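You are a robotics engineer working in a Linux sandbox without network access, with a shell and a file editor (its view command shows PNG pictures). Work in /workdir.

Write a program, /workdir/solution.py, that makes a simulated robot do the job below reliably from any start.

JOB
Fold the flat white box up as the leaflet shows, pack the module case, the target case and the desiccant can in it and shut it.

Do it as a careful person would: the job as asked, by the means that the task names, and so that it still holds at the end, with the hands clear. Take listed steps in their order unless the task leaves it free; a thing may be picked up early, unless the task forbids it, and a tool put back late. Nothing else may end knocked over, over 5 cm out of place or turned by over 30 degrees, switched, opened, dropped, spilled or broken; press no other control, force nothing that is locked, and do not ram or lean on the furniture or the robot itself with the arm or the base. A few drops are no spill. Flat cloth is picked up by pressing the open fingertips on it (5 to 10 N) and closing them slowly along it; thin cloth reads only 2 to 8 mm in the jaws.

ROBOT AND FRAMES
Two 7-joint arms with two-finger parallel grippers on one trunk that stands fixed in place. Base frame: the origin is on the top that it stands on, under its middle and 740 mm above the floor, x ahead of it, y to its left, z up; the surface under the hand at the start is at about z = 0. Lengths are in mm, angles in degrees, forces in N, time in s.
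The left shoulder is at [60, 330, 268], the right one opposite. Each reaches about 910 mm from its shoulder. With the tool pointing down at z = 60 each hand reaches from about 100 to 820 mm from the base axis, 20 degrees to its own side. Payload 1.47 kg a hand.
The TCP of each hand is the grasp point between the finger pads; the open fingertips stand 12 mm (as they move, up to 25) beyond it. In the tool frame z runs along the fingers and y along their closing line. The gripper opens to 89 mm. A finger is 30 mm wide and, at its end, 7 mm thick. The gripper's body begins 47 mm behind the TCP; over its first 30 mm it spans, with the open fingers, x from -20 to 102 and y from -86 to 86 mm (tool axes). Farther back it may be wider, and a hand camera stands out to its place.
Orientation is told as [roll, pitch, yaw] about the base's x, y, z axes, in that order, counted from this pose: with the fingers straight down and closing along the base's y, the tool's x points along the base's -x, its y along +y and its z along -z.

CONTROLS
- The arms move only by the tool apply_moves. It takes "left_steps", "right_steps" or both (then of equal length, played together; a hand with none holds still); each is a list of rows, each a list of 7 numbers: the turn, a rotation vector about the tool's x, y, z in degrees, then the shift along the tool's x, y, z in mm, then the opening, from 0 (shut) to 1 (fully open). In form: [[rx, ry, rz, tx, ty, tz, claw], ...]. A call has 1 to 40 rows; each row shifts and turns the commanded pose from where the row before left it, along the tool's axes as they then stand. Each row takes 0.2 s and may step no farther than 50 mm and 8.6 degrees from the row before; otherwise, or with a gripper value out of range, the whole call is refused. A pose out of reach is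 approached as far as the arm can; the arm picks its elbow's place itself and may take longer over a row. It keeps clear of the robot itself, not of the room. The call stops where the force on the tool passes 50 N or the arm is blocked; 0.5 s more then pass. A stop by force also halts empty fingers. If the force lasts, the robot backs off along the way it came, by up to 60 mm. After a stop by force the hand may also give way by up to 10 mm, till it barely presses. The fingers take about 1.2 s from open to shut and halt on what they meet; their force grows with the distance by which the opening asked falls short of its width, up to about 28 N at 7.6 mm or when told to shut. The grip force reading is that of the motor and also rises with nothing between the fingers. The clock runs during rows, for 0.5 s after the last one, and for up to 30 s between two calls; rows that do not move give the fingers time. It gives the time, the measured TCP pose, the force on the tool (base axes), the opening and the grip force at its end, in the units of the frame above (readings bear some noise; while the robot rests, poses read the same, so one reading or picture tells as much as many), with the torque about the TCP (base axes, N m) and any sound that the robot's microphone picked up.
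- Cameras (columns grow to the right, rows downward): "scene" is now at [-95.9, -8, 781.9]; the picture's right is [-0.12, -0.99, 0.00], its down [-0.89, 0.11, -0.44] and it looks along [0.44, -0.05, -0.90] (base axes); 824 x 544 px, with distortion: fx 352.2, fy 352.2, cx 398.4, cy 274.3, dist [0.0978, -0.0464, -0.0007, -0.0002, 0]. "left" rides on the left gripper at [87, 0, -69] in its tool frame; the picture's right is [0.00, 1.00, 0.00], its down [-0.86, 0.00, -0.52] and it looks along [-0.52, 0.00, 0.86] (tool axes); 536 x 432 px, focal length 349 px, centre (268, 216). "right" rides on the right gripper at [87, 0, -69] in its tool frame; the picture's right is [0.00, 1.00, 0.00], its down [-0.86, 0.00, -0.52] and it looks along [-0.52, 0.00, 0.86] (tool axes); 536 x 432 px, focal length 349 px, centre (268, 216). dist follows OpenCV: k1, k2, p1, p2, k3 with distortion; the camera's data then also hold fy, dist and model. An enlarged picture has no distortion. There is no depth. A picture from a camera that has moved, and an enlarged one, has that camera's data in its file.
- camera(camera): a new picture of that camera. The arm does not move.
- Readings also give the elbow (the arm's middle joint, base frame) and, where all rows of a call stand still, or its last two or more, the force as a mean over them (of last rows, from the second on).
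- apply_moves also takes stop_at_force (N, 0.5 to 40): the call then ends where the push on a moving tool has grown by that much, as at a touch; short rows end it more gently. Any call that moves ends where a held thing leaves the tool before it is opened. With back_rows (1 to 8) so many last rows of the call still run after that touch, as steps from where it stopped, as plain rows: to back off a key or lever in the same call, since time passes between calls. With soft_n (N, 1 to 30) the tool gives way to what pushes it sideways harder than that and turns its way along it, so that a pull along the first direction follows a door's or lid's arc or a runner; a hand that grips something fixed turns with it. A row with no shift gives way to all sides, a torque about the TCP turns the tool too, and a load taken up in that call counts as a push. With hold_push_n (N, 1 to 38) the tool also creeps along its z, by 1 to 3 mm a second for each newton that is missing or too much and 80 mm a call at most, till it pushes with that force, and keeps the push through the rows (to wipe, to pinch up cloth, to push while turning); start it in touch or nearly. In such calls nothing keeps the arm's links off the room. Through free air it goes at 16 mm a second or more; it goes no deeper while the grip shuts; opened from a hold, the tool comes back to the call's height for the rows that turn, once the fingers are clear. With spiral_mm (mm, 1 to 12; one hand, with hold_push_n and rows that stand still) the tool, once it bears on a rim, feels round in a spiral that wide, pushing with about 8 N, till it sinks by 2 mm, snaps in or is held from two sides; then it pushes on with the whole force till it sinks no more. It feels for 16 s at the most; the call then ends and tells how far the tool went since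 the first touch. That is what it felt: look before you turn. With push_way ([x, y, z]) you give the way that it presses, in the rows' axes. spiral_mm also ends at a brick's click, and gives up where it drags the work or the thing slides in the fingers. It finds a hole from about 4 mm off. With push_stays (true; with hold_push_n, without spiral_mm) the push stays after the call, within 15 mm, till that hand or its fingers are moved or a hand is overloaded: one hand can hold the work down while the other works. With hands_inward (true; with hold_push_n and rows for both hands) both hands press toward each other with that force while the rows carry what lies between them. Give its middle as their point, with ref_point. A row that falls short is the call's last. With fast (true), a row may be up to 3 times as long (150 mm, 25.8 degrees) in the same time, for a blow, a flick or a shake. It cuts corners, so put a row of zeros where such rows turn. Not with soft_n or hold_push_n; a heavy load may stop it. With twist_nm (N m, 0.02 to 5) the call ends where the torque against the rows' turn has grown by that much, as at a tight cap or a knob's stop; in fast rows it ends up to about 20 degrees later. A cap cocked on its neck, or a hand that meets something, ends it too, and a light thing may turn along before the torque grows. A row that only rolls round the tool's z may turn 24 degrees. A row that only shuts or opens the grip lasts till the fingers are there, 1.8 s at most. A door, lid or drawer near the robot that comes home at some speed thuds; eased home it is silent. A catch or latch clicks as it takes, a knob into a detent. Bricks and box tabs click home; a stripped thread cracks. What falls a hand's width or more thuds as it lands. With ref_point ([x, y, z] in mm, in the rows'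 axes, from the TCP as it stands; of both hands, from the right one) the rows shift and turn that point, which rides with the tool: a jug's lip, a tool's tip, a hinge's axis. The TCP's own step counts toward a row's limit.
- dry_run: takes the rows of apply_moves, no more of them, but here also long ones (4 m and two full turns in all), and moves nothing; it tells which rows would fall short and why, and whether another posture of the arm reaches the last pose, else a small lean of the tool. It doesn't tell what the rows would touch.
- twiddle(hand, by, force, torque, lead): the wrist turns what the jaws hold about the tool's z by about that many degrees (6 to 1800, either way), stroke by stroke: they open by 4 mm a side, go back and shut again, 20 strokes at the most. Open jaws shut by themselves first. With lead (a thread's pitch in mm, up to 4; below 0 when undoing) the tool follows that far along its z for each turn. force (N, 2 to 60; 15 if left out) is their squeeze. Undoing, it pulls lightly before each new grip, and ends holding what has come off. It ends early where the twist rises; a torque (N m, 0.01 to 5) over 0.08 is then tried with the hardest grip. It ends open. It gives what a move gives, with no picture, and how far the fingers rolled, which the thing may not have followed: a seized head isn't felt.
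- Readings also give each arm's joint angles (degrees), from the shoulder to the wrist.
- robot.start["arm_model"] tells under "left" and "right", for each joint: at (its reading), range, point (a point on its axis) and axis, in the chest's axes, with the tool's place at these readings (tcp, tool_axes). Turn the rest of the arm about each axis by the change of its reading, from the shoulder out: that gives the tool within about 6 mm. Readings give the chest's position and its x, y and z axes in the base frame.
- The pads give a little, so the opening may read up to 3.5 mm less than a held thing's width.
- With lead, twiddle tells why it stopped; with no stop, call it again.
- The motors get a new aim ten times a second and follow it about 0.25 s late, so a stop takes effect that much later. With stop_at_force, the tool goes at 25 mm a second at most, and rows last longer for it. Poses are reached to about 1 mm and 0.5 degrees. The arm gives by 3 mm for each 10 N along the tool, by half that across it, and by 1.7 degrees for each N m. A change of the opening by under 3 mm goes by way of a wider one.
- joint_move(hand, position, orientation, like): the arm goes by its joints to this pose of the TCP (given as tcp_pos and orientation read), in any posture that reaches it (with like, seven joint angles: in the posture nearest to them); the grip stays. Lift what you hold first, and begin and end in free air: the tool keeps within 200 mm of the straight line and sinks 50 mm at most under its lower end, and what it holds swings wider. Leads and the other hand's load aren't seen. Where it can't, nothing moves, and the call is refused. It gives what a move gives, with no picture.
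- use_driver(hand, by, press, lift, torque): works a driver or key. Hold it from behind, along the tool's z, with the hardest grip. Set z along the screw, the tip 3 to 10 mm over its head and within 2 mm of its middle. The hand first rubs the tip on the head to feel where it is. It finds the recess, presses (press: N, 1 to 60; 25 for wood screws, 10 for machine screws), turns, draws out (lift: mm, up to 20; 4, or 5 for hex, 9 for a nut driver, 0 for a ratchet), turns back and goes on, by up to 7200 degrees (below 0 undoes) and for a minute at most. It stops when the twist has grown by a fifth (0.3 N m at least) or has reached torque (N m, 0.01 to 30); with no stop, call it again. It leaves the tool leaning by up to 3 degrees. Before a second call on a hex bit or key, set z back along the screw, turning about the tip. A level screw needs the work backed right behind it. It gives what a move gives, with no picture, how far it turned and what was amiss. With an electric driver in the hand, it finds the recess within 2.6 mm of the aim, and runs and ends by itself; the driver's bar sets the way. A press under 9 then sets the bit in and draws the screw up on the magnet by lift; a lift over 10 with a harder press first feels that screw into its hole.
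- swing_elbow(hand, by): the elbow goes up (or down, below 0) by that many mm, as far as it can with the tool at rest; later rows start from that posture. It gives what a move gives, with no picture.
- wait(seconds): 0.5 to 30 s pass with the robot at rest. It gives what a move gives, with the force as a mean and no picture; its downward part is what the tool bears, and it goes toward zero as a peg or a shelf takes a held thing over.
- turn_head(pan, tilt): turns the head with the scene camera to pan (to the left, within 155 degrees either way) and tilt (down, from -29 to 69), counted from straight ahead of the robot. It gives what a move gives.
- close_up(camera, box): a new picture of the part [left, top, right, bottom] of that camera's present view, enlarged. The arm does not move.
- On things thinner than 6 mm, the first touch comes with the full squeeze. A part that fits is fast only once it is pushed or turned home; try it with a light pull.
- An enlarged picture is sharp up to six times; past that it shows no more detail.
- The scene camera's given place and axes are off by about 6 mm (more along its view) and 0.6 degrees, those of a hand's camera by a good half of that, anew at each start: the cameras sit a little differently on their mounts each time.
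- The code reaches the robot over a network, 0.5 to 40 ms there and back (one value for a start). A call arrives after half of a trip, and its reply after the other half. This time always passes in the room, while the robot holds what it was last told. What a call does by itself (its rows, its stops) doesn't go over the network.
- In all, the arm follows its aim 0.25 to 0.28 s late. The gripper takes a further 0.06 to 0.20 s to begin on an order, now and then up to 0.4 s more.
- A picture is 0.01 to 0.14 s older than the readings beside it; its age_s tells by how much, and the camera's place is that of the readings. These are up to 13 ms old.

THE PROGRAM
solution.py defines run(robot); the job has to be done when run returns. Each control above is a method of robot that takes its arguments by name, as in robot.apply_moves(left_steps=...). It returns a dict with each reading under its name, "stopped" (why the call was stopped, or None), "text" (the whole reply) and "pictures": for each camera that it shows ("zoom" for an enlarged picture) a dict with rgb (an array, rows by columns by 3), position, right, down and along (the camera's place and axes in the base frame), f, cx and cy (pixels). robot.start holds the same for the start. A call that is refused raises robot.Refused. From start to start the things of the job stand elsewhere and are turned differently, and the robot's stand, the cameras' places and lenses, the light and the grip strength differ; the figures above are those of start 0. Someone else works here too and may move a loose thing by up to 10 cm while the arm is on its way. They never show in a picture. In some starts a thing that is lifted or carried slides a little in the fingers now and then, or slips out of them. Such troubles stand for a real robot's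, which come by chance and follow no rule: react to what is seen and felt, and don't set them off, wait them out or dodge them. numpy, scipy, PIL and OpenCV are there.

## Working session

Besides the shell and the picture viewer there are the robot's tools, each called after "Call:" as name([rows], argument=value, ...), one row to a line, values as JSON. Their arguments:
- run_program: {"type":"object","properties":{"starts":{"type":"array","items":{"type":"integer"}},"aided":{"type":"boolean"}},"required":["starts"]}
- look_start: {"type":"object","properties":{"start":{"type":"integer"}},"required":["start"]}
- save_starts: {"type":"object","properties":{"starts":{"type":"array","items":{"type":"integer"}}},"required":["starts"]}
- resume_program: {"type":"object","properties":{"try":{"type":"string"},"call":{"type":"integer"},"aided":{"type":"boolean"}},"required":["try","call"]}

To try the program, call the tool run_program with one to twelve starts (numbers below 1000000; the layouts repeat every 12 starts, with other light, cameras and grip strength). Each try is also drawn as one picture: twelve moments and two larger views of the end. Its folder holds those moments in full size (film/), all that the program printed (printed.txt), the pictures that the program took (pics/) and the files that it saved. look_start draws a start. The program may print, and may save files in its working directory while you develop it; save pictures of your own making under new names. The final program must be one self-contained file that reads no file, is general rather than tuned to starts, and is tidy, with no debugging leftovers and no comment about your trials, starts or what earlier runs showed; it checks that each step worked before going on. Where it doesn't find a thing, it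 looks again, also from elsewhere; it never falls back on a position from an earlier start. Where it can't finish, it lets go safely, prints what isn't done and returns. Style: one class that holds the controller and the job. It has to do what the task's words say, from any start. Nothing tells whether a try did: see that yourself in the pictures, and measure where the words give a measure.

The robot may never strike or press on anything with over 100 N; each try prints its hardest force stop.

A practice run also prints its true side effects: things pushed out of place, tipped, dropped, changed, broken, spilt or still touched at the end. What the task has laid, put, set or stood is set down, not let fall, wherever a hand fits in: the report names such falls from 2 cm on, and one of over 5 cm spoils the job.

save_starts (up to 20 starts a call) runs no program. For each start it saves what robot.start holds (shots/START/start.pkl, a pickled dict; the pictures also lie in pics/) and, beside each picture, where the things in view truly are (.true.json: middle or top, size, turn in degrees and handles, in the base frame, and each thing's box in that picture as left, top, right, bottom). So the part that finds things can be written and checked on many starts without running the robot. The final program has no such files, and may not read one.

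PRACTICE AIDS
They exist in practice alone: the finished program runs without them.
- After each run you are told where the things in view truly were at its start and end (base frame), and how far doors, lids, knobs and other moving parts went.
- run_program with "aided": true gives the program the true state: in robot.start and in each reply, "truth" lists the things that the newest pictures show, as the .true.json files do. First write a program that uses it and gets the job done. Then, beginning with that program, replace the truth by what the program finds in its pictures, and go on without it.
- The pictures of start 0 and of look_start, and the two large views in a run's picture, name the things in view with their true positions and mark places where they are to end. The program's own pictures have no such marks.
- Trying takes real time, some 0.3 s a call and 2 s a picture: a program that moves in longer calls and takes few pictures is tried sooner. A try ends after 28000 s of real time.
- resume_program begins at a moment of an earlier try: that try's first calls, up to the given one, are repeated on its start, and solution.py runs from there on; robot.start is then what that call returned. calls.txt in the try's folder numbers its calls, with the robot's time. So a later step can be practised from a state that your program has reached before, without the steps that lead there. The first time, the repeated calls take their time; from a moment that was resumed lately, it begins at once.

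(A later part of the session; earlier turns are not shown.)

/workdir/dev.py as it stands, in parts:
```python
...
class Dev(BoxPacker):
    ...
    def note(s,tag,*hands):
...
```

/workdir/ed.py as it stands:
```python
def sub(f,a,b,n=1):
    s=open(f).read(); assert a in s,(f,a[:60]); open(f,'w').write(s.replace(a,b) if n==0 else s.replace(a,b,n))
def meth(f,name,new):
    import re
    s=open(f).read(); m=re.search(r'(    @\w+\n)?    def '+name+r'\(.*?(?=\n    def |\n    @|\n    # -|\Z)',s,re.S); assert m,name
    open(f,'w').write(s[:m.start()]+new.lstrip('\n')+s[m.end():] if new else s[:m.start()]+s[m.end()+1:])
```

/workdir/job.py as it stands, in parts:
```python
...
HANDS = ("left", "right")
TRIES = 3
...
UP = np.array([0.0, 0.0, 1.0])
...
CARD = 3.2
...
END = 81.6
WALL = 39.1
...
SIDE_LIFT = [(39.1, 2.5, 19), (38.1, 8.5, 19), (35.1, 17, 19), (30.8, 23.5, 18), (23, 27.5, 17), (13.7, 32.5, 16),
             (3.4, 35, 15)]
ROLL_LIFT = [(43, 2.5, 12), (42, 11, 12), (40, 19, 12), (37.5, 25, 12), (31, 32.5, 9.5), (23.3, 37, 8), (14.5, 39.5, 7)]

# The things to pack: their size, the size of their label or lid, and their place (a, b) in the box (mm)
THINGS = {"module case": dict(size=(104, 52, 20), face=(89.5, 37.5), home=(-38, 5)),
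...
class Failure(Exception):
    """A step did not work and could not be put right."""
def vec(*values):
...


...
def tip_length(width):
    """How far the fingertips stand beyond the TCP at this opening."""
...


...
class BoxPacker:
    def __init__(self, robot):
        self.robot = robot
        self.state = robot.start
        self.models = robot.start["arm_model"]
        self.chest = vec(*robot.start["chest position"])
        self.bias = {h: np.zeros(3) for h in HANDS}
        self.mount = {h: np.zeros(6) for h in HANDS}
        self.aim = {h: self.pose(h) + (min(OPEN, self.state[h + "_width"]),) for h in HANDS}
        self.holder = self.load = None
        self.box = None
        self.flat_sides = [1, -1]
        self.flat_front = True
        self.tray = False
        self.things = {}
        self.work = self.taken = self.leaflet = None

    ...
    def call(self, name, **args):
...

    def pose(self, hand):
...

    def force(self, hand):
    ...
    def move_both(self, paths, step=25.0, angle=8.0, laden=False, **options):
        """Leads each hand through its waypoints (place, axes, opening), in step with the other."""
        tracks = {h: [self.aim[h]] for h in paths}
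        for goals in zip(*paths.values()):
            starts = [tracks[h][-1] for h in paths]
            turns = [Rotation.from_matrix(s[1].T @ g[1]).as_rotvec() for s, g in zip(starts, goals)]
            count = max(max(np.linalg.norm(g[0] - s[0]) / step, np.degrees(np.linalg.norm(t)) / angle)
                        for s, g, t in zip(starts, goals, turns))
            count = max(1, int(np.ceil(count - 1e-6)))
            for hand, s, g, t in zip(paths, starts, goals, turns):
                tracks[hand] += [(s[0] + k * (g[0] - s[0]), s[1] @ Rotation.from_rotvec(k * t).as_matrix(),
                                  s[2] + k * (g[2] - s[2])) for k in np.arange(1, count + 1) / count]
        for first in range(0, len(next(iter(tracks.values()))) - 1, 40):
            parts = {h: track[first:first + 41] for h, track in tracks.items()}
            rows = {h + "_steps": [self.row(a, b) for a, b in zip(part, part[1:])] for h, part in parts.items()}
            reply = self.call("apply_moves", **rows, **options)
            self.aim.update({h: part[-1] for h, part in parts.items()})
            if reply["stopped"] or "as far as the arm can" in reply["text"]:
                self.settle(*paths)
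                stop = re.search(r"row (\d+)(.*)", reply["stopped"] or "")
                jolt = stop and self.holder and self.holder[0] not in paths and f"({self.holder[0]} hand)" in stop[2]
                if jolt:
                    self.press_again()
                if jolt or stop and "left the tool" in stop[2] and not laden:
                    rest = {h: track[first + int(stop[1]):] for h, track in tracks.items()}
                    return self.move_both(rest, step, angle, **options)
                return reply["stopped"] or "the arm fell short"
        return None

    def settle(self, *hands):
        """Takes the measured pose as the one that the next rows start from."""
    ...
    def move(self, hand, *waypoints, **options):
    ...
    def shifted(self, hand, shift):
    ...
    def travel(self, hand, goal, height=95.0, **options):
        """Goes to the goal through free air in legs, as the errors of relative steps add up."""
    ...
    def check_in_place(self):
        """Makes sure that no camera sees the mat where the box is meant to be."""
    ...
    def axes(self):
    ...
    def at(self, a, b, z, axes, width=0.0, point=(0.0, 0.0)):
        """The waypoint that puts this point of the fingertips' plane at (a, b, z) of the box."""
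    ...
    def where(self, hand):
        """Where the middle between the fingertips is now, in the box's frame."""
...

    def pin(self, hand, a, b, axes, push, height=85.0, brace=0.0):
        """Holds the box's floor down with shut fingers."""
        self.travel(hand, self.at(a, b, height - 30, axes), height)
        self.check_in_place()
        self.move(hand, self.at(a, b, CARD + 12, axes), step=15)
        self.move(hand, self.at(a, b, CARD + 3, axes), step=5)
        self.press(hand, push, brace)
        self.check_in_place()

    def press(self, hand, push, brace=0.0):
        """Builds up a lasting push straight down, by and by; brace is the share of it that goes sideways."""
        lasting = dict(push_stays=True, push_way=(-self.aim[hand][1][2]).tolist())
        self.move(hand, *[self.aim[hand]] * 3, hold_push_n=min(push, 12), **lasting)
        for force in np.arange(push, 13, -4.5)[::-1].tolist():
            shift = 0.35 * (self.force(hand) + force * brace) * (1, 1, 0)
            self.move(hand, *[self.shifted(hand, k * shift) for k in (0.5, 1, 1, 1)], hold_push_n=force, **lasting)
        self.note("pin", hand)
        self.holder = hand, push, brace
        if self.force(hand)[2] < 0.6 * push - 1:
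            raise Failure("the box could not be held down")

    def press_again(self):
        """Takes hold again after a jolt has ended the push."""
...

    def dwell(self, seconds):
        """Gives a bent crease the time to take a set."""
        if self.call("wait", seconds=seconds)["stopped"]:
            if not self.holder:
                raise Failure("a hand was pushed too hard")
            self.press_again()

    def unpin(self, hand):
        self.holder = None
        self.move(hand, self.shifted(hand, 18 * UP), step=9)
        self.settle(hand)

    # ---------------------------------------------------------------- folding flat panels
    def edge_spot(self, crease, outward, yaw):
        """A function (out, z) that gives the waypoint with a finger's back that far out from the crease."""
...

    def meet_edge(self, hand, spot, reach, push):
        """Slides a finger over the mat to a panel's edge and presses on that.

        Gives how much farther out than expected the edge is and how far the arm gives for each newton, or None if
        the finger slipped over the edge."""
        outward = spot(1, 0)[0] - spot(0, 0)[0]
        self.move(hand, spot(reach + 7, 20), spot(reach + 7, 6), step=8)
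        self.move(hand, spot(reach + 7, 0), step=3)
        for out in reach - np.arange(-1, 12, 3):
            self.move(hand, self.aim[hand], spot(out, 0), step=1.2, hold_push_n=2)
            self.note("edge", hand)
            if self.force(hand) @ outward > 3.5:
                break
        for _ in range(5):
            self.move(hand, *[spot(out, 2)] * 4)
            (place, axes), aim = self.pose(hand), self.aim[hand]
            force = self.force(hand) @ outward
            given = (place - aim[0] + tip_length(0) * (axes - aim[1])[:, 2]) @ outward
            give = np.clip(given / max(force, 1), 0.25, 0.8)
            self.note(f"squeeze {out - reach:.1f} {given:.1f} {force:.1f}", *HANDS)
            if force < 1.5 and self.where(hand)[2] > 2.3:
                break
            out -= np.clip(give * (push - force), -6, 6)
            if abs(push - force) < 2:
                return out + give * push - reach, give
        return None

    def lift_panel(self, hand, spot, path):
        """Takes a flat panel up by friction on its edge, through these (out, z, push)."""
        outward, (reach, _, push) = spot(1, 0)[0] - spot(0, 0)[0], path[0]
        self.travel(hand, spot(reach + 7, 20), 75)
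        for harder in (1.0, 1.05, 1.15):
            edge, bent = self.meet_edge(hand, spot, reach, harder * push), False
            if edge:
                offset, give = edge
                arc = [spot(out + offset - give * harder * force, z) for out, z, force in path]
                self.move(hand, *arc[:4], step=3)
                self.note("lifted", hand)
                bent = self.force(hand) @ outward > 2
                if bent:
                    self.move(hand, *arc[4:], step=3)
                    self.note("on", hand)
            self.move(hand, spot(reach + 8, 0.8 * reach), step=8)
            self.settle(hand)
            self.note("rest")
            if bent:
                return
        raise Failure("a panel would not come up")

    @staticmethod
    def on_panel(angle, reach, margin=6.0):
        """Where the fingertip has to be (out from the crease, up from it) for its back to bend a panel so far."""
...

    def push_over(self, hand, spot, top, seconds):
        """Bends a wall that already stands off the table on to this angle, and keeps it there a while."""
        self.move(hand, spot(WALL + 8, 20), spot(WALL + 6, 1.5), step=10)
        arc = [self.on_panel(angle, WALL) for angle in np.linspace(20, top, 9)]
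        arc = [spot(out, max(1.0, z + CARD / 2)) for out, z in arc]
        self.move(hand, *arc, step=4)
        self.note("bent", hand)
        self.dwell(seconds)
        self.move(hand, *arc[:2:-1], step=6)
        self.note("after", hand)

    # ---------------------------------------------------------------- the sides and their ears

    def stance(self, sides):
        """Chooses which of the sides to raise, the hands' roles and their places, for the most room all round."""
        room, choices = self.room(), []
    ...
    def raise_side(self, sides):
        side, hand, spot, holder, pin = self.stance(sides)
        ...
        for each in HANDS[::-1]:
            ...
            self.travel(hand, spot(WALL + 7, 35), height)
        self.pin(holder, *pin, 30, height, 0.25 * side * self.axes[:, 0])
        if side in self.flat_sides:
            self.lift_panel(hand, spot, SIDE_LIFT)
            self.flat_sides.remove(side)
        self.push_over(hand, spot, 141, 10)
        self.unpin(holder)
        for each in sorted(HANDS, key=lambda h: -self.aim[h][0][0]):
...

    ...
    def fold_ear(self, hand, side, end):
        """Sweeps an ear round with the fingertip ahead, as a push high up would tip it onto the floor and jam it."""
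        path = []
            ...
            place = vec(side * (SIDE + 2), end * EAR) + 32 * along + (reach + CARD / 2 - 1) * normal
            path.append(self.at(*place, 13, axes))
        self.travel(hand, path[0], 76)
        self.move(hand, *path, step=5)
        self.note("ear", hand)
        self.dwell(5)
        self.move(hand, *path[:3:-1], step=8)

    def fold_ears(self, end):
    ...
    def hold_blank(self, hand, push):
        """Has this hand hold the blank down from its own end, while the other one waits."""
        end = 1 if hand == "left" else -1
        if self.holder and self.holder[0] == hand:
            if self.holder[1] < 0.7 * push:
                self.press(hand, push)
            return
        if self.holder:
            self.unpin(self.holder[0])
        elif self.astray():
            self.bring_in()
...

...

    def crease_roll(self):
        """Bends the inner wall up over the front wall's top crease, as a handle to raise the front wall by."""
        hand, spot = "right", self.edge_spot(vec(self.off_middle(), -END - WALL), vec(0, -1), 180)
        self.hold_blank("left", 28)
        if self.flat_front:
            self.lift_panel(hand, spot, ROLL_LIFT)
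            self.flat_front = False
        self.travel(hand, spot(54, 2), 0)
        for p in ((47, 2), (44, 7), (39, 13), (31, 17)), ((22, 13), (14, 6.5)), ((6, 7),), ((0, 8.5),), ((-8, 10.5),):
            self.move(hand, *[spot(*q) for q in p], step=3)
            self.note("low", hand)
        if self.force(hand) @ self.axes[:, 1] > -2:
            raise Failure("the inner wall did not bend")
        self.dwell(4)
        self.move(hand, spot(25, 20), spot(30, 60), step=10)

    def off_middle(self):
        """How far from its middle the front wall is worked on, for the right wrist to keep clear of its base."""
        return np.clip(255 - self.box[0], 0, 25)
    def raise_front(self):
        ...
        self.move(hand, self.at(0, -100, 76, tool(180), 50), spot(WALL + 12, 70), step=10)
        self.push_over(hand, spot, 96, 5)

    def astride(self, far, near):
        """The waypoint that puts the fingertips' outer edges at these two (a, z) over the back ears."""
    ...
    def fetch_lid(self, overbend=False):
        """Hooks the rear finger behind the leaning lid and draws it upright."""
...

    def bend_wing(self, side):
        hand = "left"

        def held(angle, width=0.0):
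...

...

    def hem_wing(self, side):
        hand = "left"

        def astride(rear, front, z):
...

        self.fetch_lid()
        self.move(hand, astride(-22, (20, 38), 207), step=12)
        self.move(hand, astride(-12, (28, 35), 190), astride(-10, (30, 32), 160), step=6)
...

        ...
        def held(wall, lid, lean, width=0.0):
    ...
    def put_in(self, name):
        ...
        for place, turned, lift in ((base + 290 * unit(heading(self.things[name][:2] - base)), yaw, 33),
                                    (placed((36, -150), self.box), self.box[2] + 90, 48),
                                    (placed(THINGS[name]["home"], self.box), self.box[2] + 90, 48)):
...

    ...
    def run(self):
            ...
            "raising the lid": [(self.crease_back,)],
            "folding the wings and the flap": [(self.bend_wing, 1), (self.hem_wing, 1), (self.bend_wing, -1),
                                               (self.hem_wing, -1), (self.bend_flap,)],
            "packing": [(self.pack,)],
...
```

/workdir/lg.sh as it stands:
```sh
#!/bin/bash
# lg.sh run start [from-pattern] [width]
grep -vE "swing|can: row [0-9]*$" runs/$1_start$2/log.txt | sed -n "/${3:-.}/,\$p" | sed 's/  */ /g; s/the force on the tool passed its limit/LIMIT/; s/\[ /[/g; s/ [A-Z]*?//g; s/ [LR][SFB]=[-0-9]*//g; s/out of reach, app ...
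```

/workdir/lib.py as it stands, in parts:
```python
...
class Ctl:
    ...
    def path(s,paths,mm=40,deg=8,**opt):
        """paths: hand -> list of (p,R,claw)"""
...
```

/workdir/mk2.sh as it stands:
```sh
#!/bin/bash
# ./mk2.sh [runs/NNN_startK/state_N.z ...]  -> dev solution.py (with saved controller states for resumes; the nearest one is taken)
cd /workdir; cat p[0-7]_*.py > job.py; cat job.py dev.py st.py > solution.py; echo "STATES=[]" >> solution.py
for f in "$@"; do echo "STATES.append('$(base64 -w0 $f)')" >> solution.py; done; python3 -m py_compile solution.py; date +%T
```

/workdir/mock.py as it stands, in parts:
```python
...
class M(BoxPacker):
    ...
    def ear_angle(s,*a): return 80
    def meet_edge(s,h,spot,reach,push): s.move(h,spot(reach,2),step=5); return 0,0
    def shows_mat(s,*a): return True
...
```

Call:
resume_program(try="055_start26", call=227, aided=true)

```text
start 26: the program ran to its end; ended at 354 s after 24 calls; force stops 0; side effects: sample box is still touched; sample box left back ear is still touched; picture: runs/059_start26/film.png
truly, at the start (base frame, mm): flat white box middle [176.0, 149.0, 2.0], turned -161.0 degrees; module case middle [510.0, -83.0, 10.0], turned 142.0 degrees; flat white box inside top [177.0, 148.0, 3.0], turned -161.0 degrees; target case middle [387.0, -248.0, 11.0], turned 95.0 degrees; desiccant can middle [256.0, -283.0, 14.0], turned 160.0 degrees; leaflet middle [491.0, 256.0, 133.0], turned -95.0 degrees; flat white box left back ear middle [309.0, 89.0, 2.0], turned to 0.0 degrees (shut 90.0, open 0.0); flat white box left side middle [276.0, 184.0, 2.0], turned to 0.0 degrees (shut 90.0, open 0.0); flat white box left lid wing middle [333.0, -8.0, 2.0], turned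 to 0.0 degrees (shut 90.0, open 0.0); hex key middle [291.0, -230.0, 2.0], turned -135.0 degrees; hex key middle [499.0, -152.0, 1.0], turned -78.0 degrees; flat white box left front ear middle [243.0, 281.0, 2.0], turned to 0.0 degrees (shut 90.0, open 0.0); flat white box lid flap middle [271.0, -124.0, 2.0], turned to 0.0 degrees (shut 90.0, open 0.0); flat white box back wall middle [209.0, 54.0, 2.0], turned to -0.0 degrees (shut 90.0, open 0.0); flat white box lid middle [241.0, -37.0, 2.0], turned to 0.0 degrees (shut 90.0, open 0.0); flat white box front wall middle [143.0, 245.0, 2.0], turned to -0.0 degrees (shut 90.0, open 0.0)
truly, at the end (base frame, mm): flat white box middle [249.0, 11.0, 2.0], turned -1.0 degrees; flat white box inside top [249.0, 13.0, 3.0], turned -1.0 degrees; flat white box left back ear middle [167.0, 70.0, 22.0], turned to 160.6 degrees (shut 90.0, open 0.0); flat white box left side middle [158.0, 13.0, 21.0], turned to 77.0 degrees (shut 90.0, open 0.0); flat white box front wall middle [247.0, -90.0, 2.0], turned to 0.4 degrees (shut 90.0, open 0.0); flat white box back wall middle [251.0, 112.0, 2.0], turned to 0.1 degrees (shut 90.0, open 0.0); flat white box right side middle [339.0, 9.0, 21.0], turned to 80.6 degrees (shut 90.0, open 0.0); flat white box wall top middle [246.0, -113.0, 2.0], turned to 0.1 degrees (shut 90.0, open 0.0); flat white box inner wall middle [246.0, -136.0, 2.0], turned to 0.0 degrees (shut 90.0, open 0.0); flat white box left front ear middle [156.0, -89.0, 20.0], turned to -0.9 degrees (shut 90.0, open 0.0); flat white box left lid wing middle [157.0, 213.0, 2.0], turned to 0.1 degrees (shut 90.0, open 0.0); flat white box right back ear middle [342.0, 110.0, 20.0], turned to -1.2 degrees (shut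 90.0, open 0.0); flat white box lid middle [254.0, 208.0, 2.0], turned to -0.0 degrees (shut 90.0, open 0.0); hex key middle [291.0, -230.0, 2.0], turned -135.0 degrees; flat white box right lid wing middle [350.0, 209.0, 2.0], turned to 0.1 degrees (shut 90.0, open 0.0); flat white box lid flap middle [256.0, 300.0, 2.0], turned to -0.0 degrees (shut 90.0, open 0.0)
truly, parts that move: flat white box left back ear turns from 90 (shut) to 0 (open) degrees: 0 at the start, -0.9 to 160.6 on the way, 160.6 at the end; flat white box left side turns from 90 (shut) to 0 (open) degrees: 0 at the start, 0 to 94.1 on the way, 77 at the end; flat white box left lid wing turns from 90 (shut) to 0 (open) degrees: 0 at the start, 0 to 0.1 on the way, 0.1 at the end; flat white box left front ear turns from 90 (shut) to 0 (open) degrees: 0 at the start, -0.9 to 0 on the way, -0.9 at the end; flat white box lid flap turns from 90 (shut) to 0 (open) degrees: 0 at the start, 0 to 0 on the way, -0 at the end; flat white box back wall turns from 90 (shut) to 0 (open) degrees: -0 at the start, -1.5 to 0.1 on the way, 0.1 at the end; flat white box lid turns from 90 (shut) to 0 (open) degrees: 0 at the start, 0 to 1.3 on the way, -0 at the end; flat white box front wall turns from 90 (shut) to 0 (open) degrees: -0 at the start, -0 to 0.4 on the way, 0.4 at the end
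```

```bash
cd /workdir; ls runs | tail -2; ./lg.sh 058 31 . 100; sed 's/  */ /g; s/\[ /[/g; s/ [A-Z]*?//g' runs/059_start26/log.txt | cut -c1-220
```

```text
058_start31
059_start26
[52 60s] stance 30 side -1 lifter right [90. 90. 0. 0. 84.6 37.5]
[63 77s] z4 l at[63.2 0.7 3.5] F[0.7 -0. 0.2] w0.0
[64 78s] z3 l at[63. 0.9 3. ] F[0.4 -0. 1.1] w0.0
[65 79s] z2 l at[63.3 0.9 2.8] F[2.1 -1.4 4.7] w0.0
[66 80s] z1 l at[63.3 1. 2.6] F[2. -4.4 10. ] w0.0
[67 81s] z0 l at[63.3 1. 2.5] F[1.2 -6.5 13.4] w0.0
[68 82s] z-1 l at[63.3 1. 2.5] F[1.1 -5.8 13.4] w0.0
[69 83s] z-2 l at[63.3 1.1 2.4] F[2.1 -6.7 17.8] w0.0
[70 84s] z-3 l at[63.3 1.1 2.3] F[3.5 -9.4 24.4] w0.0
[71 84s] z-4 l at[62.9 1. 2.4] F[4.7 -11.9 31.5] w0.0
[72 87s] wait l at[62.9 1.2 2.4] F[4.5 -11.8 31.1] w0.0
[73 90s] wait l at[62.8 1.4 2.4] F[6.7 -15.7 39. ] w0.0
[74 92s] wait l at[62.9 1.9 2.3] F[5.3 -15.5 39.2] w0.0
[75 95s] other l at[62.7 2.2 2.3] F[5.4 -15.2 37.7] w0.0
[76 97s] other l at[62.7 2.4 2.3] F[4.9 -14.3 36.7] w0.0
[77 100s] other l at[62.5 2.4 2.2] F[4.1 -13.6 36.2] w0.0
[78 101s] self l at[62.5 2.5 2.2] F[4.2 -13.2 36.5] w0.0
[79 102s] self l at[62.4 2.6 2.2] F[3.9 -12.3 36. ] w0.0
[80 105s] both l at[62.3 2.7 2.2] F[5.3 -13.1 35.9] w0.0
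[81 107s] both l at[62.2 2.9 2.2] F[4.4 -11. 35. ] w0.0
[83 118s] wait l at[62.1 3.3 2.5] F[4.6 -11.2 33.6] w0.0
[89 126s] pin l at[63.4 1.7 2.5] F[0.4 -1.8 23.3] w0.0
[90 127s] stay l at[63.4 1.8 2.4] F[3.1 -7.4 35.2] w0.0
[91 129s] stay l at[63.4 1.8 2.4] F[2.5 -7.6 35.6] w0.0
[92 130s] stay l at[63.4 1.8 2.5] F[0.3 -2.9 24.6] w0.0
[93 131s] stay l at[63.4 1.8 2.5] F[1.1 -1.5 24.6] w0.0
[94 132s] stay l at[63.4 1.8 2.5] F[-0.3 -1.3 23.1] w0.0
[95 133s] stay l at[63.4 1.9 2.4] F[1.8 -6.5 33.6] w0.0
[96 135s] stay l at[63.4 1.9 2.4] F[1.8 -6.5 33.5] w0.0
[97 136s] stay l at[63.4 1.9 2.4] F[2.1 -6.9 35. ] w0.0
END 97
[236 337s] pin r at[12.5 -24.3 3.2] F[0.3 -3. 17.1] w0.0 | LS=80 RS=81 [243, 16, 2] 0.0 0
-30.0 [-119.4 97.5]
-10.444444444444443 [-110.9 106.7]
9.111111111111114 [-98.9 112.4]
28.66666666666667 [-86.4 113.6]
48.22222222222223 [-73.9 109.9]
67.77777777777779 [-64.8 104.6]
87.33333333333334 [-57.4 95.3]
106.88888888888891 [-53. 85.4]
126.44444444444446 [-52.9 72.8]
146.0 [-56.6 61.3]
 <240> swing left 95 [122.5 111.1 77.5] [29.7, -38.3, 52.9, 166.0, 34.1, 54.8, 94.8]
 <241> swing left 24 [122.9 111. 77.5] [46.8, -29.9, 33.1, 167.3, 18.4, 49.0, 106.8] by 32 from J3 52.9 1.1s [0.4 -0.1 0. ]
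[242 344s] start l at[-120.2 96.4 12.6] F[0.8 -0.3 -0.6] w0.0 | LS=80 RS=81 [243, 16, 2] 0.0 0
[243 345s] [43.9, -21.9, 37.8, 171.6, 17.1, 35.0, 109.4] l at[-111. 106. 12.1] F[0.5 0.5 -0.2] w0.0 r at[12.6 -24.2 3.2] F[-1. -2.3 15.2] w0.0 | LS=80 RS=81 [243, 16, 2] 0.0 0
[244 346s] [43.8, -24.1, 37.3, 173.7, 16.9, 33.0, 108.6] l at[-99.8 111.3 12.3] F[-0.6 -0.4 -0.2] w0.0 r at[12.6 -24.1 3.2] F[-0. -2.2 15.6] w0.0 | LS=84 RS=81 LB=9 [243, 16, 2] 0.0 0
[245 347s] [41.9, -24.5, 38.1, 174.5, 15.1, 30.8, 109.0] l at[-87.4 112.5 12.2] F[-0.6 0.2 0.6] w0.0 r at[12.6 -24.1 3.2] F[-0.8 -2.2 15. ] w0.0 | LS=88 RS=81 LB=26 [243, 16, 2] 0.0 0
[246 349s] [39.8, -21.8, 32.8, 173.0, 15.6, 30.5, 102.0] l at[-75. 109.3 13. ] F[-1.3 1.6 -0.9] w0.0 r at[12.6 -24.1 3.2] F[-0.2 -2.8 15.2] w0.0 | LS=91 RS=81 LB=48 [243, 16, 2] 0.0 0
[247 350s] [38.9, -19.9, 29.8, 172.0, 16.2, 30.5, 97.5] l at[-69.5 108.5 12.1] F[-11.3 10.5 5.9] w0.0 r at[13.8 -24.6 3.4] F[2.1 -2.8 14.6] w0.0 | LS=94 RS=81 LB=53 [245, 16, 2] 0.0 0
[248 351s] [36.8, -16.9, 29.5, 169.7, 14.8, 28.4, 97.2] l at[-57. 93.5 13.2] F[-0.3 0.9 0.3] w0.0 r at[13.2 -25.7 3.2] F[0.8 -5.6 18.8] w0.0 | LS=91 RS=81 LB=88 [249, 11, 2] -1.0 0
[249 352s] [36.1, -15.3, 29.8, 168.5, 14.4, 27.4, 97.5] l at[-53.4 85. 13.6] F[0.3 0.7 0.4] w0.0 r at[13.2 -25.7 3.1] F[1.3 -5.2 17.1] w0.0 | LS=87 RS=81 LB=112 [249, 11, 2] -1.0 0
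[250 353s] [36.0, -13.4, 30.4, 167.1, 14.2, 26.1, 98.1] l at[-53. 71.6 13.6] F[0.1 1. -0.4] w0.0 r at[13.2 -25.7 3.1] F[1.5 -5.1 15.8] w0.0 | LS=81 RS=81 LB=137 [249, 11, 2] -1.0 0
[251 354s] [36.8, -12.3, 30.9, 166.5, 15.3, 24.6, 98.4] l at[-57. 60.3 13.5] F[-0.5 0.6 0.2] w0.0 r at[13.2 -25.6 3.1] F[1.2 -5.6 16.6] w0.0 | LS=77 RS=81 LB=161 [249, 11, 2] -1.0 0
END 251
```

```bash
cd /workdir && grep -h "] bent" runs/05[45]_start*/log.txt | sed 's/.*F\[/[/; s/ w.*//; s/  */ /g' | tr '\n' ' '; echo; grep -h "low r" runs/05[45]_start*/log.txt | awk 'NR%5==0' | sed 's/.*F\[/[/; s/ w.*WT/ WT/; s/  */ /g' | cut -c1-32 | tr '\n' ';'
cat > e.py <<'E'
from ed import *
meth('p3_fold.py','pin','''
    def pin(self, hand, a, b, axes, push, height=85.0, brace=0.0):
        """Holds the box's floor down with shut fingers."""
        self.travel(hand, self.at(a, b, height - 30, axes), height)
        self.check_in_place()
        self.move(hand, self.at(a, b, CARD + 12, axes), step=15)
        self.move(hand, self.at(a, b, CARD, axes), step=3)
        self.press(hand, push, brace)
        self.check_in_place()
''')
meth('p3_fold.py','press','''
    def press(self, hand, push, brace=0.0):
        """Strains the arm, by and by, till it pushes down with this force and sideways with this share of it."""
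        self.holder = hand
        for _ in range(9):
            excess = self.force(hand) - push * (UP - brace)
            if np.abs(excess).max() < 2.5:
                break
            self.move(hand, *[self.shifted(hand, np.clip(excess * (0.3, 0.3, 0.18), -3, 3))] * 4, step=1)
        self.note(f"pin {_}", hand)
        if self.force(hand)[2] < 0.7 * push:
            raise Failure("the box could not be held down")
''')
meth('p3_fold.py','press_again','')
meth('p3_fold.py','dwell','''
    def dwell(self, seconds):
        """Gives a bent crease the time to take a set."""
        if self.call("wait", seconds=seconds)["stopped"]:
            raise Failure("a hand was pushed too hard")
''')
sub('p1_motion.py','''                stop = re.search(r"row (\\d+)(.*)", reply["stopped"] or "")
                jolt = stop and self.holder and self.holder[0] not in paths and f"({self.holder[0]} hand)" in stop[2]
                if jolt:
                    self.press_again()
                if jolt or stop and "left the tool" in stop[2] and not laden:
''','''                stop = re.search(r"row (\\d+).*left the tool", reply["stopped"] or "")
                if stop and not laden:
''')
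meth('p3_fold.py','meet_edge','''
    def resistance(self, hand, spot):
        """How hard the hand is pushed away from the crease."""
        return self.force(hand) @ (spot(1, 0)[0] - spot(0, 0)[0])

    def meet_edge(self, hand, spot, reach):
        """Skims a finger over the mat till it touches a panel's edge, and gives its aim (out, z) there."""
        z = 0.8
        self.move(hand, spot(reach + 8, 20), spot(reach + 8, 6), step=8)
        for out in reach + np.r_[8, 5:-10:-2]:
            self.move(hand, *[spot(out, z)] * 3, step=2)
            self.note(f"edge {z:.1f}", hand)
            if self.resistance(hand, spot) > 3 + 0.5 * max(0, self.force(hand)[2]):
                return out, z
            z += np.clip(0.7 * (0.4 - self.where(hand)[2]) + 0.1 * max(0, self.force(hand)[2] - 2), -0.7, 0.7)
        return None
''')
meth('p3_fold.py','lift_panel','''
    def lift_panel(self, hand, spot, path):
        """Takes a flat panel up by friction on its edge, through these (out, z, push), as far as that holds."""
        reach, _, push = path[0]
        self.travel(hand, spot(reach + 8, 20), 75)
        touch = self.meet_edge(hand, spot, reach)
        if touch:
            out, z = touch
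            for _ in range(6):
                self.move(hand, *[spot(out, z + 0.8)] * 4)
                (place, axes), aim, force = self.pose(hand), self.aim[hand], self.resistance(hand, spot)
                given = np.linalg.norm((place - aim[0] + tip_length(0) * (axes - aim[1])[:, 2])[:2])
                give = np.clip(given / max(force, 1), 0.25, 0.8)
                self.note(f"squeeze {out - reach:.1f} {given:.1f} {force:.1f}", *HANDS)
                out -= np.clip(give * (push - force), -6, 6)
                if force < 1.5 or abs(push - force) < 2:
                    break
            if force > 0.7 * push:
                self.move(hand, *[spot(out + x - reach + give * (push - f), z) for x, z, f in path], step=3)
                self.note("lifted", hand)
        self.move(hand, spot(reach + 8, 0.8 * reach), step=8)
        self.note("rest")
''')
meth('p3_fold.py','push_over','''
    def push_over(self, hand, spot, top, seconds):
        """Bends a wall that stands off the table on to this angle for a while, and tells whether it was felt."""
        self.move(hand, spot(WALL + 8, 20), spot(WALL + 6, 1.5), step=10)
        arc = [self.on_panel(angle, WALL) for angle in np.linspace(20, top, 9)]
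        arc = [spot(out, max(1.0, z + CARD / 2)) for out, z in arc]
        self.move(hand, *arc, step=4)
        self.note("bent", *HANDS)
        felt = self.resistance(hand, spot) > 2
        if felt:
            self.dwell(seconds)
        self.move(hand, *arc[:2:-1], step=6)
        self.note("after", hand)
        return felt
''')
sub('p3_fold.py','''        self.pin(holder, *pin, 30, height, 0.25 * side * self.axes[:, 0])
        if side in self.flat_sides:
            self.lift_panel(hand, spot, SIDE_LIFT)
            self.flat_sides.remove(side)
        self.push_over(hand, spot, 141, 10)
''','''        self.pin(holder, *pin, 29, height, 0.2 * side * self.axes[:, 0])
        for _ in range(TRIES):
            if side in self.flat_sides:
                self.lift_panel(hand, spot, SIDE_LIFT)
            if self.push_over(hand, spot, 141, 10):
                break
        else:
            raise Failure("a side would not come up")
        self.flat_sides = [each for each in self.flat_sides if each != side]
''')
sub('p3_fold.py','''        """Sweeps an ear round with the fingertip ahead, as a push high up would tip it onto the floor and jam it."""''','''        """Sweeps an ear round with the fingertip ahead and rising, as it jams if it is tipped onto the floor."""''')
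sub('p3_fold.py','''self.at(*place, 13, axes))
        self.travel(hand, path[0], 76)
        self.move(hand, *path, step=5)
        self.note("ear", hand)
        self.dwell(5)
        self.move(hand, *path[:3:-1], step=8)
''','''self.at(*place, np.interp(angle, (0, 80, 146), (9, 21, 17)), axes))
        self.travel(hand, path[0], 76)
        if not self.move_both({hand: path}, 5, stop_at_force=7):
            self.note("ear", *HANDS)
            self.dwell(5)
            self.move(hand, *path[:3:-1], step=8)
''')
sub('p3_fold.py','''        if self.holder and self.holder[0] == hand:
            if self.holder[1] < 0.7 * push:
                self.press(hand, push)
            return
        if self.holder:
            self.unpin(self.holder[0])
''','''        if self.holder == hand:
            return self.press(hand, push)
        if self.holder:
            self.unpin(self.holder)
''')
sub('p3_fold.py','''        self.move(hand, self.shifted(hand, 18 * UP), step=9)
        self.settle(hand)
''','''        place, (_, axes, width) = self.pose(hand)[0], self.aim[hand]
        self.move(hand, (place, axes, width), (place + 12 * UP, axes, width), step=6)
        self.settle(hand)
''')
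meth('p4_rest.py','crease_roll','''
    def crease_roll(self):
        """Bends the inner wall up over the front wall's top crease, as a handle to raise the front wall by."""
        hand, spot = "right", self.edge_spot(vec(self.off_middle(), -END - WALL), vec(0, -1), 180)
        for _ in range(TRIES):
            self.hold_blank("left", 26)
            self.lift_panel(hand, spot, ROLL_LIFT)
            self.travel(hand, spot(54, 2), 0)
            self.move(hand, *[spot(*point) for point in ROLL_PUSH], step=3)
            self.note("low", hand)
            self.flat_front = self.resistance(hand, spot) < 2
            if not self.flat_front:
                self.dwell(4)
            self.move(hand, spot(25, 20), spot(30, 60), step=10)
            if not self.flat_front:
                return
        raise Failure("the inner wall did not bend")
''')
sub('p4_rest.py','''            self.flat_front = self.resistance(hand, spot) < 2
            if not self.flat_front:
                self.dwell(4)
            self.move(hand, spot(25, 20), spot(30, 60), step=10)
            if not self.flat_front:
                return
''','''            if self.resistance(hand, spot) > 2:
                self.flat_front = False
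                self.dwell(4)
                return self.move(hand, spot(25, 20), spot(30, 60), step=10)
''')
sub('p0_head.py','''(14.5, 39.5, 7)]
''','''(14.5, 39.5, 7)]
ROLL_PUSH = [(47, 2), (44, 7), (39, 13), (31, 17), (22, 13), (14, 6.5), (6, 7), (0, 8.5), (-8, 10.5)]
''')
sub('p4_rest.py','''        self.hold_blank("left", 28)
''','''        self.hold_blank("left", 26)
''')
sub('p4_rest.py','''        self.push_over(hand, spot, 96, 5)
''','''        if not self.push_over(hand, spot, 96, 5):
            raise Failure("the front wall would not come up")
''')
sub('p4_rest.py','''        self.dwell(4)
        self.move(hand, held(85)''','''        self.flat_wings.remove(side)
        self.dwell(4)
        self.move(hand, held(85)''')
sub('p4_rest.py','''    def hem_wing(self, side):
''','''    def fold_wing(self, side):
        """Doubles a wing right over onto the lid, so that it springs back to a little more than square."""
''')
sub('p4_rest.py','''        self.fetch_lid()
        self.move(hand, astride(-22''','''        if side in self.flat_wings:
            self.bend_wing(side)
        self.fetch_lid()
        self.move(hand, astride(-22''')
sub('p4_rest.py','''    def bend_wing(self, side):
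''','''    def bend_wing(self, side):
        """Pinches a flat wing and turns it in."""
''')
sub('p0_head.py','self.flat_sides = [1, -1]','self.flat_sides, self.flat_wings = [1, -1], [1, -1]')
sub('p7_run.py','''[(self.bend_wing, 1), (self.hem_wing, 1), (self.bend_wing, -1),
                                               (self.hem_wing, -1), (self.bend_flap,)]''','''[(self.fold_wing, 1), (self.fold_wing, -1), (self.bend_flap,)]''')
sub('p5_pack.py','self.box[2] + 90, 48)','self.box[2] + 90, 57)',0)
E
python3 e.py; echo 'def stage(c): c.run()' > st.py; ./mk2.sh; grep -n "holder" job.py
```

```text
[-2.5 2.6 6.2] [3.3 2.1 4.6] [ 3.7 -2.1 5.5] [-3.6 -0.6 4.3] [-2.8 -3.2 9.7] [-8. -4. 3.6] [6.9 2.5 5.8] [ 2.2 -9.9 3.5] [6.8 3.3 5.7] [-3.2 1.6 4.6] [ 0.7 -7.7 1.2] [ 2.9 -2. 4.4] [-4.1 0.3 2.9] [ 0.1 -6.3 3.1] [-5.2 1.8 4.1] [5.7 1.6 2. ] [-7. -2.8 20.6] [6.1 2.8 6. ] [-2.2 1.2 4.6] [ 3.1 -6.5 1.3] [-2.9 0.9 4.6] [7. 0.5 1.2] [3.5 0.8 4.2] [-5.9 -1. 5.4] [-7.5 -5.5 22.6] [-8.4 -2.7 3.3] [4.9 1.3 3.7] [-6.3 0.7 4.2] [-5.7 1.7 2.6] [6.5 0.5 2.6] [ 1.5 -6.1 3.2] [-5.2 -0.9 4.7] [6.7 0.3 2.9] 
[ 1.6 -7.1 2.5] WT=121 IW=6 LW? ;[ 1.6 -8.8 1.9] WT=127 IW=6 LID?;[ 0.7 -8. 3.1] WT=128 IW=5 LW? R;[ 0.3 -8.1 1.6] WT=125 IW=8 LW? ;[ 1.5 -8.6 1.4] WT=124 IW=8 LW? ;[ 1.1 -9.1 2.3] WT=125 IW=6 LW? ;[ 1. -9.4 2.6] WT=125 IW=6 LW? F;[0.2 0.2 0.3] w0.0 | LS=78 RS=80;[ 0.2 -0.5 -0.7] w0.0 | LS=78 RS;[-0.5 0.5 0.6] w0.0 | LS=78 RS=8;[ 0. -7.6 1.6] WT=124 IW=6 LID? ;21:43:03
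155:        self.holder = self.load = None
575:        self.holder = hand
591:        self.holder = None
672:        for side, (hand, holder), b in product(sides, (HANDS, HANDS[::-1]), (-58, -30, 0, 30, 58)):
680:                    margin, body = self.margin(holder, self.at(*pin[:2], 35, pin[2]))
682:                    choices.append((score, side, hand, spot, holder, pin, (yaw, pin_yaw, lean, b, gap, margin)))
700:        side, hand, spot, holder, pin = self.stance(sides)
706:        self.pin(holder, *pin, 29, height, 0.2 * side * self.axes[:, 0])
715:        self.unpin(holder)
717:            self.park(each, height if each == holder else 75)
848:        hand, holder = HANDS[::end]
849:        self.hold_blank(holder, 16)
868:        if self.holder == hand:
870:        if self.holder:
871:            self.unpin(self.holder)
941:        if self.holder:
1029:        if not self.holder:
1314:        self.holder = None
```

```bash
cd /workdir && cat > e.py <<'E'
from ed import *
sub('p3_fold.py','felt = self.resistance(hand, spot) > 2','felt = np.linalg.norm(self.force(hand)) > 3')
sub('p3_fold.py','out, z = touch','out, level = touch')
sub('p3_fold.py','spot(out, z + 0.8)','spot(out, level + 0.8)')
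sub('p3_fold.py','give * (push - f), z) for','give * (push - f), level + z) for')
sub('mock.py',"def meet_edge(s,h,spot,reach,push): s.move(h,spot(reach,2),step=5); return 0,0","def resistance(s,h,spot): return 19\n    def press(s,h,*a): s.holder=h")
E
python3 e.py; ./mk2.sh; timeout 280 python3 mock.py 3 2>&1 | head -3
```

```text
21:45:16
The box is folded, packed and shut.
3 calls 533 t 978 swings 26 [('left', -18, 54), ('right', -49, 28)]
    lift_panel/meet_edge l mast -3 [104. -42.  30.]
```

Call:
run_program(starts=[24,25,26,27,28,29,30,31,33,34,35], aided=true)

```text
start 24: the program ran to its end; ended at 1346 s after 851 calls; force stops 0; side effects: none; picture: runs/060_start24/film.png
truly, at the start (base frame, mm): flat white box middle [139.0, 170.0, 2.0], turned -176.0 degrees; module case middle [517.0, -288.0, 10.0], turned -38.0 degrees; flat white box inside top [140.0, 168.0, 3.0], turned -176.0 degrees; target case middle [329.0, -383.0, 11.0], turned -169.0 degrees; desiccant can middle [308.0, -312.0, 14.0], turned -43.0 degrees; leaflet middle [448.0, 248.0, 133.0], turned -84.0 degrees; hex key middle [499.0, -152.0, 1.0], turned -78.0 degrees; flat white box left back ear middle [252.0, 77.0, 2.0], turned to 0.0 degrees (shut 90.0, open 0.0); hex key middle [259.0, -212.0, 2.0], turned -104.0 degrees; flat white box left side middle [245.0, 177.0, 2.0], turned to 0.0 degrees (shut 90.0, open 0.0); flat white box left lid wing middle [249.0, -23.0, 2.0], turned to 0.0 degrees (shut 90.0, open 0.0); flat white box left front ear middle [238.0, 279.0, 2.0], turned to 0.0 degrees (shut 90.0, open 0.0); flat white box back wall middle [146.0, 69.0, 2.0], turned to -0.0 degrees (shut 90.0, open 0.0); flat white box lid middle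 [153.0, -27.0, 2.0], turned to 0.0 degrees (shut 90.0, open 0.0); flat white box lid flap middle [159.0, -118.0, 2.0], turned to 0.0 degrees (shut 90.0, open 0.0); flat white box front wall middle [133.0, 271.0, 2.0], turned to -0.0 degrees (shut 90.0, open 0.0)
truly, at the end (base frame, mm): flat white box middle [252.0, 26.0, 2.0], turned 1.0 degrees; module case middle [216.0, 27.0, 13.0], turned 91.0 degrees; flat white box inside top [252.0, 27.0, 3.0], turned 1.0 degrees; target case middle [302.0, -29.0, 38.0], turned 91.0 degrees; desiccant can middle [289.0, 72.0, 17.0], turned -115.0 degrees; leaflet middle [448.0, 248.0, 133.0], turned -84.0 degrees; hex key middle [287.0, -216.0, 2.0], turned -103.0 degrees; flat white box wall top middle [253.0, -53.0, 41.0], turned to 85.8 degrees (shut 90.0, open 0.0); flat white box lid middle [250.0, 120.0, 108.0], turned to 46.3 degrees (shut 90.0, open 0.0); flat white box right lid wing middle [330.0, 107.0, 109.0], turned to 100.1 degrees (shut 90.0, open 0.0); flat white box front wall middle [253.0, -56.0, 21.0], turned to 89.2 degrees (shut 90.0, open 0.0); flat white box inner wall middle [253.0, -49.0, 22.0], turned to 93.2 degrees (shut 90.0, open 0.0); flat white box lid flap middle [251.0, 94.0, 187.0], turned to 67.7 degrees (shut 90.0, open 0.0); hex key middle [499.0, -152.0, 1.0], turned -78.0 degrees; flat white box right back ear middle [315.0, 106.0, 21.0], turned to 85.5 degrees (shut 90.0, open 0.0); flat white box back wall middle [250.0, 119.0, 17.0], turned to 51.9 degrees (shut 90.0, open 0.0)
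truly, parts that move: flat white box left back ear turns from 90 (shut) to 0 (open) degrees: 0 at the start, -3 to 145.1 on the way, 89.1 at the end; flat white box left side turns from 90 (shut) to 0 (open) degrees: 0 at the start, 0 to 135.7 on the way, 88.6 at the end; flat white box left lid wing turns from 90 (shut) to 0 (open) degrees: 0 at the start, 0 to 172 on the way, 102.2 at the end; flat white box left front ear turns from 90 (shut) to 0 (open) degrees: 0 at the start, -3 to 143.4 on the way, 89.5 at the end; flat white box back wall turns from 90 (shut) to 0 (open) degrees: -0 at the start, -2.1 to 90.8 on the way, 51.9 at the end; flat white box lid turns from 90 (shut) to 0 (open) degrees: 0 at the start, -3.5 to 78.8 on the way, 46.3 at the end; flat white box lid flap turns from 90 (shut) to 0 (open) degrees: 0 at the start, -0.1 to 119.4 on the way, 67.7 at the end; flat white box front wall turns from 90 (shut) to 0 (open) degrees: -0 at the start, -0.2 to 93.6 on the way, 89.2 at the end
The box is folded, packed and shut.

start 25: the program ran to its end; ended at 1088 s after 675 calls; force stops 1, the hardest at 50 N; side effects: none; picture: runs/060_start25/film.png
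truly, at the start (base frame, mm): flat white box middle [175.0, -138.0, 2.0], turned 37.0 degrees; module case middle [255.0, -563.0, 10.0], turned 169.0 degrees; flat white box inside top [174.0, -137.0, 3.0], turned 37.0 degrees; target case middle [280.0, -410.0, 11.0], turned -169.0 degrees; desiccant can middle [579.0, -316.0, 14.0], turned 58.0 degrees; leaflet middle [503.0, -39.0, 133.0], turned -87.0 degrees; flat white box right front ear middle [321.0, -156.0, 2.0], turned to 0.0 degrees (shut 90.0, open 0.0); flat white box right side middle [260.0, -74.0, 2.0], turned to 0.0 degrees (shut 90.0, open 0.0); test socket middle [100.0, -979.0, 6.0], turned -95.0 degrees; flat white box right back ear middle [199.0, 6.0, 2.0], turned to 0.0 degrees (shut 90.0, open 0.0); test socket middle [182.0, -979.0, 6.0], turned -84.0 degrees; flat white box front wall middle [236.0, -219.0, 2.0], turned to -0.0 degrees (shut 90.0, open 0.0); flat white box wall top middle [250.0, -237.0, 2.0], turned to 0.0 degrees (shut 90.0, open 0.0); flat white box inner wall middle [263.0, -255.0, 2.0], turned to 0.0 degrees (shut 90.0, open 0.0); hex key middle [499.0, -352.0, 1.0], turned -78.0 degrees
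truly, at the end (base frame, mm): flat white box middle [245.0, -86.0, 2.0], turned 2.0 degrees; module case middle [255.0, -563.0, 10.0], turned 169.0 degrees; flat white box inside top [245.0, -84.0, 3.0], turned 2.0 degrees; target case middle [280.0, -410.0, 11.0], turned -169.0 degrees; desiccant can middle [579.0, -316.0, 14.0], turned 58.0 degrees; flat white box wall top middle [248.0, -164.0, 41.0], turned to 83.2 degrees (shut 90.0, open 0.0); flat white box front wall middle [248.0, -168.0, 21.0], turned to 89.2 degrees (shut 90.0, open 0.0); flat white box inner wall middle [248.0, -161.0, 22.0], turned to 95.7 degrees (shut 90.0, open 0.0); flat white box lid flap middle [234.0, 157.0, 131.0], turned to 1.4 degrees (shut 90.0, open 0.0); flat white box right side middle [332.0, -82.0, 21.0], turned to 88.4 degrees (shut 90.0, open 0.0); hex key middle [352.0, -381.0, 2.0], turned -115.0 degrees; flat white box left side middle [158.0, -90.0, 21.0], turned to 88.4 degrees (shut 90.0, open 0.0); flat white box right lid wing middle [317.0, 82.0, 87.0], turned to 101.1 degrees (shut 90.0, open 0.0); flat white box right back ear middle [306.0, -2.0, 21.0], turned to 83.2 degrees (shut 90.0, open 0.0); leaflet middle [503.0, -39.0, 133.0], turned -87.0 degrees; flat white box lid middle [237.0, 86.0, 74.0], turned to -0.3 degrees (shut 90.0, open 0.0)
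truly, parts that move: flat white box right front ear turns from 90 (shut) to 0 (open) degrees: 0 at the start, -3.2 to 144.8 on the way, 89.5 at the end; flat white box right side turns from 90 (shut) to 0 (open) degrees: 0 at the start, -0.2 to 135.8 on the way, 88.4 at the end; flat white box right back ear turns from 90 (shut) to 0 (open) degrees: 0 at the start, -3.2 to 141.3 on the way, 83.2 at the end; flat white box front wall turns from 90 (shut) to 0 (open) degrees: -0 at the start, -0.1 to 94.6 on the way, 89.2 at the end; flat white box wall top turns from 90 (shut) to 0 (open) degrees: 0 at the start, 0 to 120.7 on the way, 83.2 at the end; flat white box inner wall turns from 90 (shut) to 0 (open) degrees: 0 at the start, -1 to 108.7 on the way, 95.7 at the end; flat white box left front ear turns from 90 (shut) to 0 (open) degrees: 0 at the start, -6 to 148.3 on the way, 89.5 at the end; flat white box back wall turns from 90 (shut) to 0 (open) degrees: -0 at the start, -2.1 to 90.6 on the way, 38.9 at the end
Stopped because the left hand was held up: stopped in row 4 (right hand): the force on the tool passed its limit at 50 N (the readings are from after the stop); the commanded pose is now the measured one. Not done: folding the wings and the flap, packing, shutting the box.

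start 26: the program ran to its end; ended at 1627 s after 1036 calls; force stops 0; side effects: none; picture: runs/060_start26/film.png
truly, at the start (base frame, mm): flat white box middle [176.0, 149.0, 2.0], turned -161.0 degrees; module case middle [510.0, -83.0, 10.0], turned 142.0 degrees; flat white box inside top [177.0, 148.0, 3.0], turned -161.0 degrees; target case middle [387.0, -248.0, 11.0], turned 95.0 degrees; desiccant can middle [256.0, -283.0, 14.0], turned 160.0 degrees; leaflet middle [491.0, 256.0, 133.0], turned -95.0 degrees; flat white box left back ear middle [309.0, 89.0, 2.0], turned to 0.0 degrees (shut 90.0, open 0.0); flat white box left side middle [276.0, 184.0, 2.0], turned to 0.0 degrees (shut 90.0, open 0.0); flat white box left lid wing middle [333.0, -8.0, 2.0], turned to 0.0 degrees (shut 90.0, open 0.0); hex key middle [291.0, -230.0, 2.0], turned -135.0 degrees; hex key middle [499.0, -152.0, 1.0], turned -78.0 degrees; flat white box left front ear middle [243.0, 281.0, 2.0], turned to 0.0 degrees (shut 90.0, open 0.0); flat white box lid flap middle [271.0, -124.0, 2.0], turned to 0.0 degrees (shut 90.0, open 0.0); flat white box back wall middle [209.0, 54.0, 2.0], turned to -0.0 degrees (shut 90.0, open 0.0); flat white box lid middle [241.0, -37.0, 2.0], turned to 0.0 degrees (shut 90.0, open 0.0); flat white box front wall middle [143.0, 245.0, 2.0], turned to -0.0 degrees (shut 90.0, open 0.0)
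truly, at the end (base frame, mm): flat white box middle [255.0, 0.0, 2.0], turned 0.0 degrees; flat white box inside top [255.0, 1.0, 3.0], turned 0.0 degrees; target case middle [292.0, -18.0, 14.0], turned -91.0 degrees; desiccant can middle [293.0, 48.0, 17.0], turned 30.0 degrees; hex key middle [291.0, -230.0, 2.0], turned -135.0 degrees; leaflet middle [491.0, 256.0, 133.0], turned -95.0 degrees; flat white box wall top middle [255.0, -79.0, 41.0], turned to 85.8 degrees (shut 90.0, open 0.0); flat white box front wall middle [255.0, -82.0, 21.0], turned to 89.2 degrees (shut 90.0, open 0.0); flat white box inner wall middle [255.0, -75.0, 22.0], turned to 93.1 degrees (shut 90.0, open 0.0); flat white box lid flap middle [255.0, -71.0, 26.0], turned to 86.2 degrees (shut 90.0, open 0.0); hex key middle [499.0, -152.0, 1.0], turned -78.0 degrees; flat white box right side middle [342.0, 0.0, 21.0], turned to 88.9 degrees (shut 90.0, open 0.0); flat white box right lid wing middle [334.0, 4.0, 26.0], turned to 102.1 degrees (shut 90.0, open 0.0); flat white box lid middle [255.0, 7.0, 41.0], turned to 92.9 degrees (shut 90.0, open 0.0); flat white box right back ear middle [320.0, 78.0, 21.0], turned to 89.3 degrees (shut 90.0, open 0.0); flat white box back wall middle [255.0, 82.0, 21.0], turned to 86.8 degrees (shut 90.0, open 0.0)
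truly, parts that move: flat white box left back ear turns from 90 (shut) to 0 (open) degrees: 0 at the start, -9.9 to 145.9 on the way, 89.3 at the end; flat white box left side turns from 90 (shut) to 0 (open) degrees: 0 at the start, -0.2 to 139 on the way, 88.9 at the end; flat white box left lid wing turns from 90 (shut) to 0 (open) degrees: 0 at the start, 0 to 172 on the way, 101.8 at the end; flat white box left front ear turns from 90 (shut) to 0 (open) degrees: 0 at the start, -10 to 149 on the way, 89.5 at the end; flat white box lid flap turns from 90 (shut) to 0 (open) degrees: 0 at the start, -0.1 to 107.9 on the way, 86.2 at the end; flat white box back wall turns from 90 (shut) to 0 (open) degrees: -0 at the start, -2.6 to 90.7 on the way, 86.8 at the end; flat white box lid turns from 90 (shut) to 0 (open) degrees: 0 at the start, -3.4 to 92.9 on the way, 92.9 at the end; flat white box front wall turns from 90 (shut) to 0 (open) degrees: -0 at the start, -0 to 93.9 on the way, 89.2 at the end
The box is folded, packed and shut.

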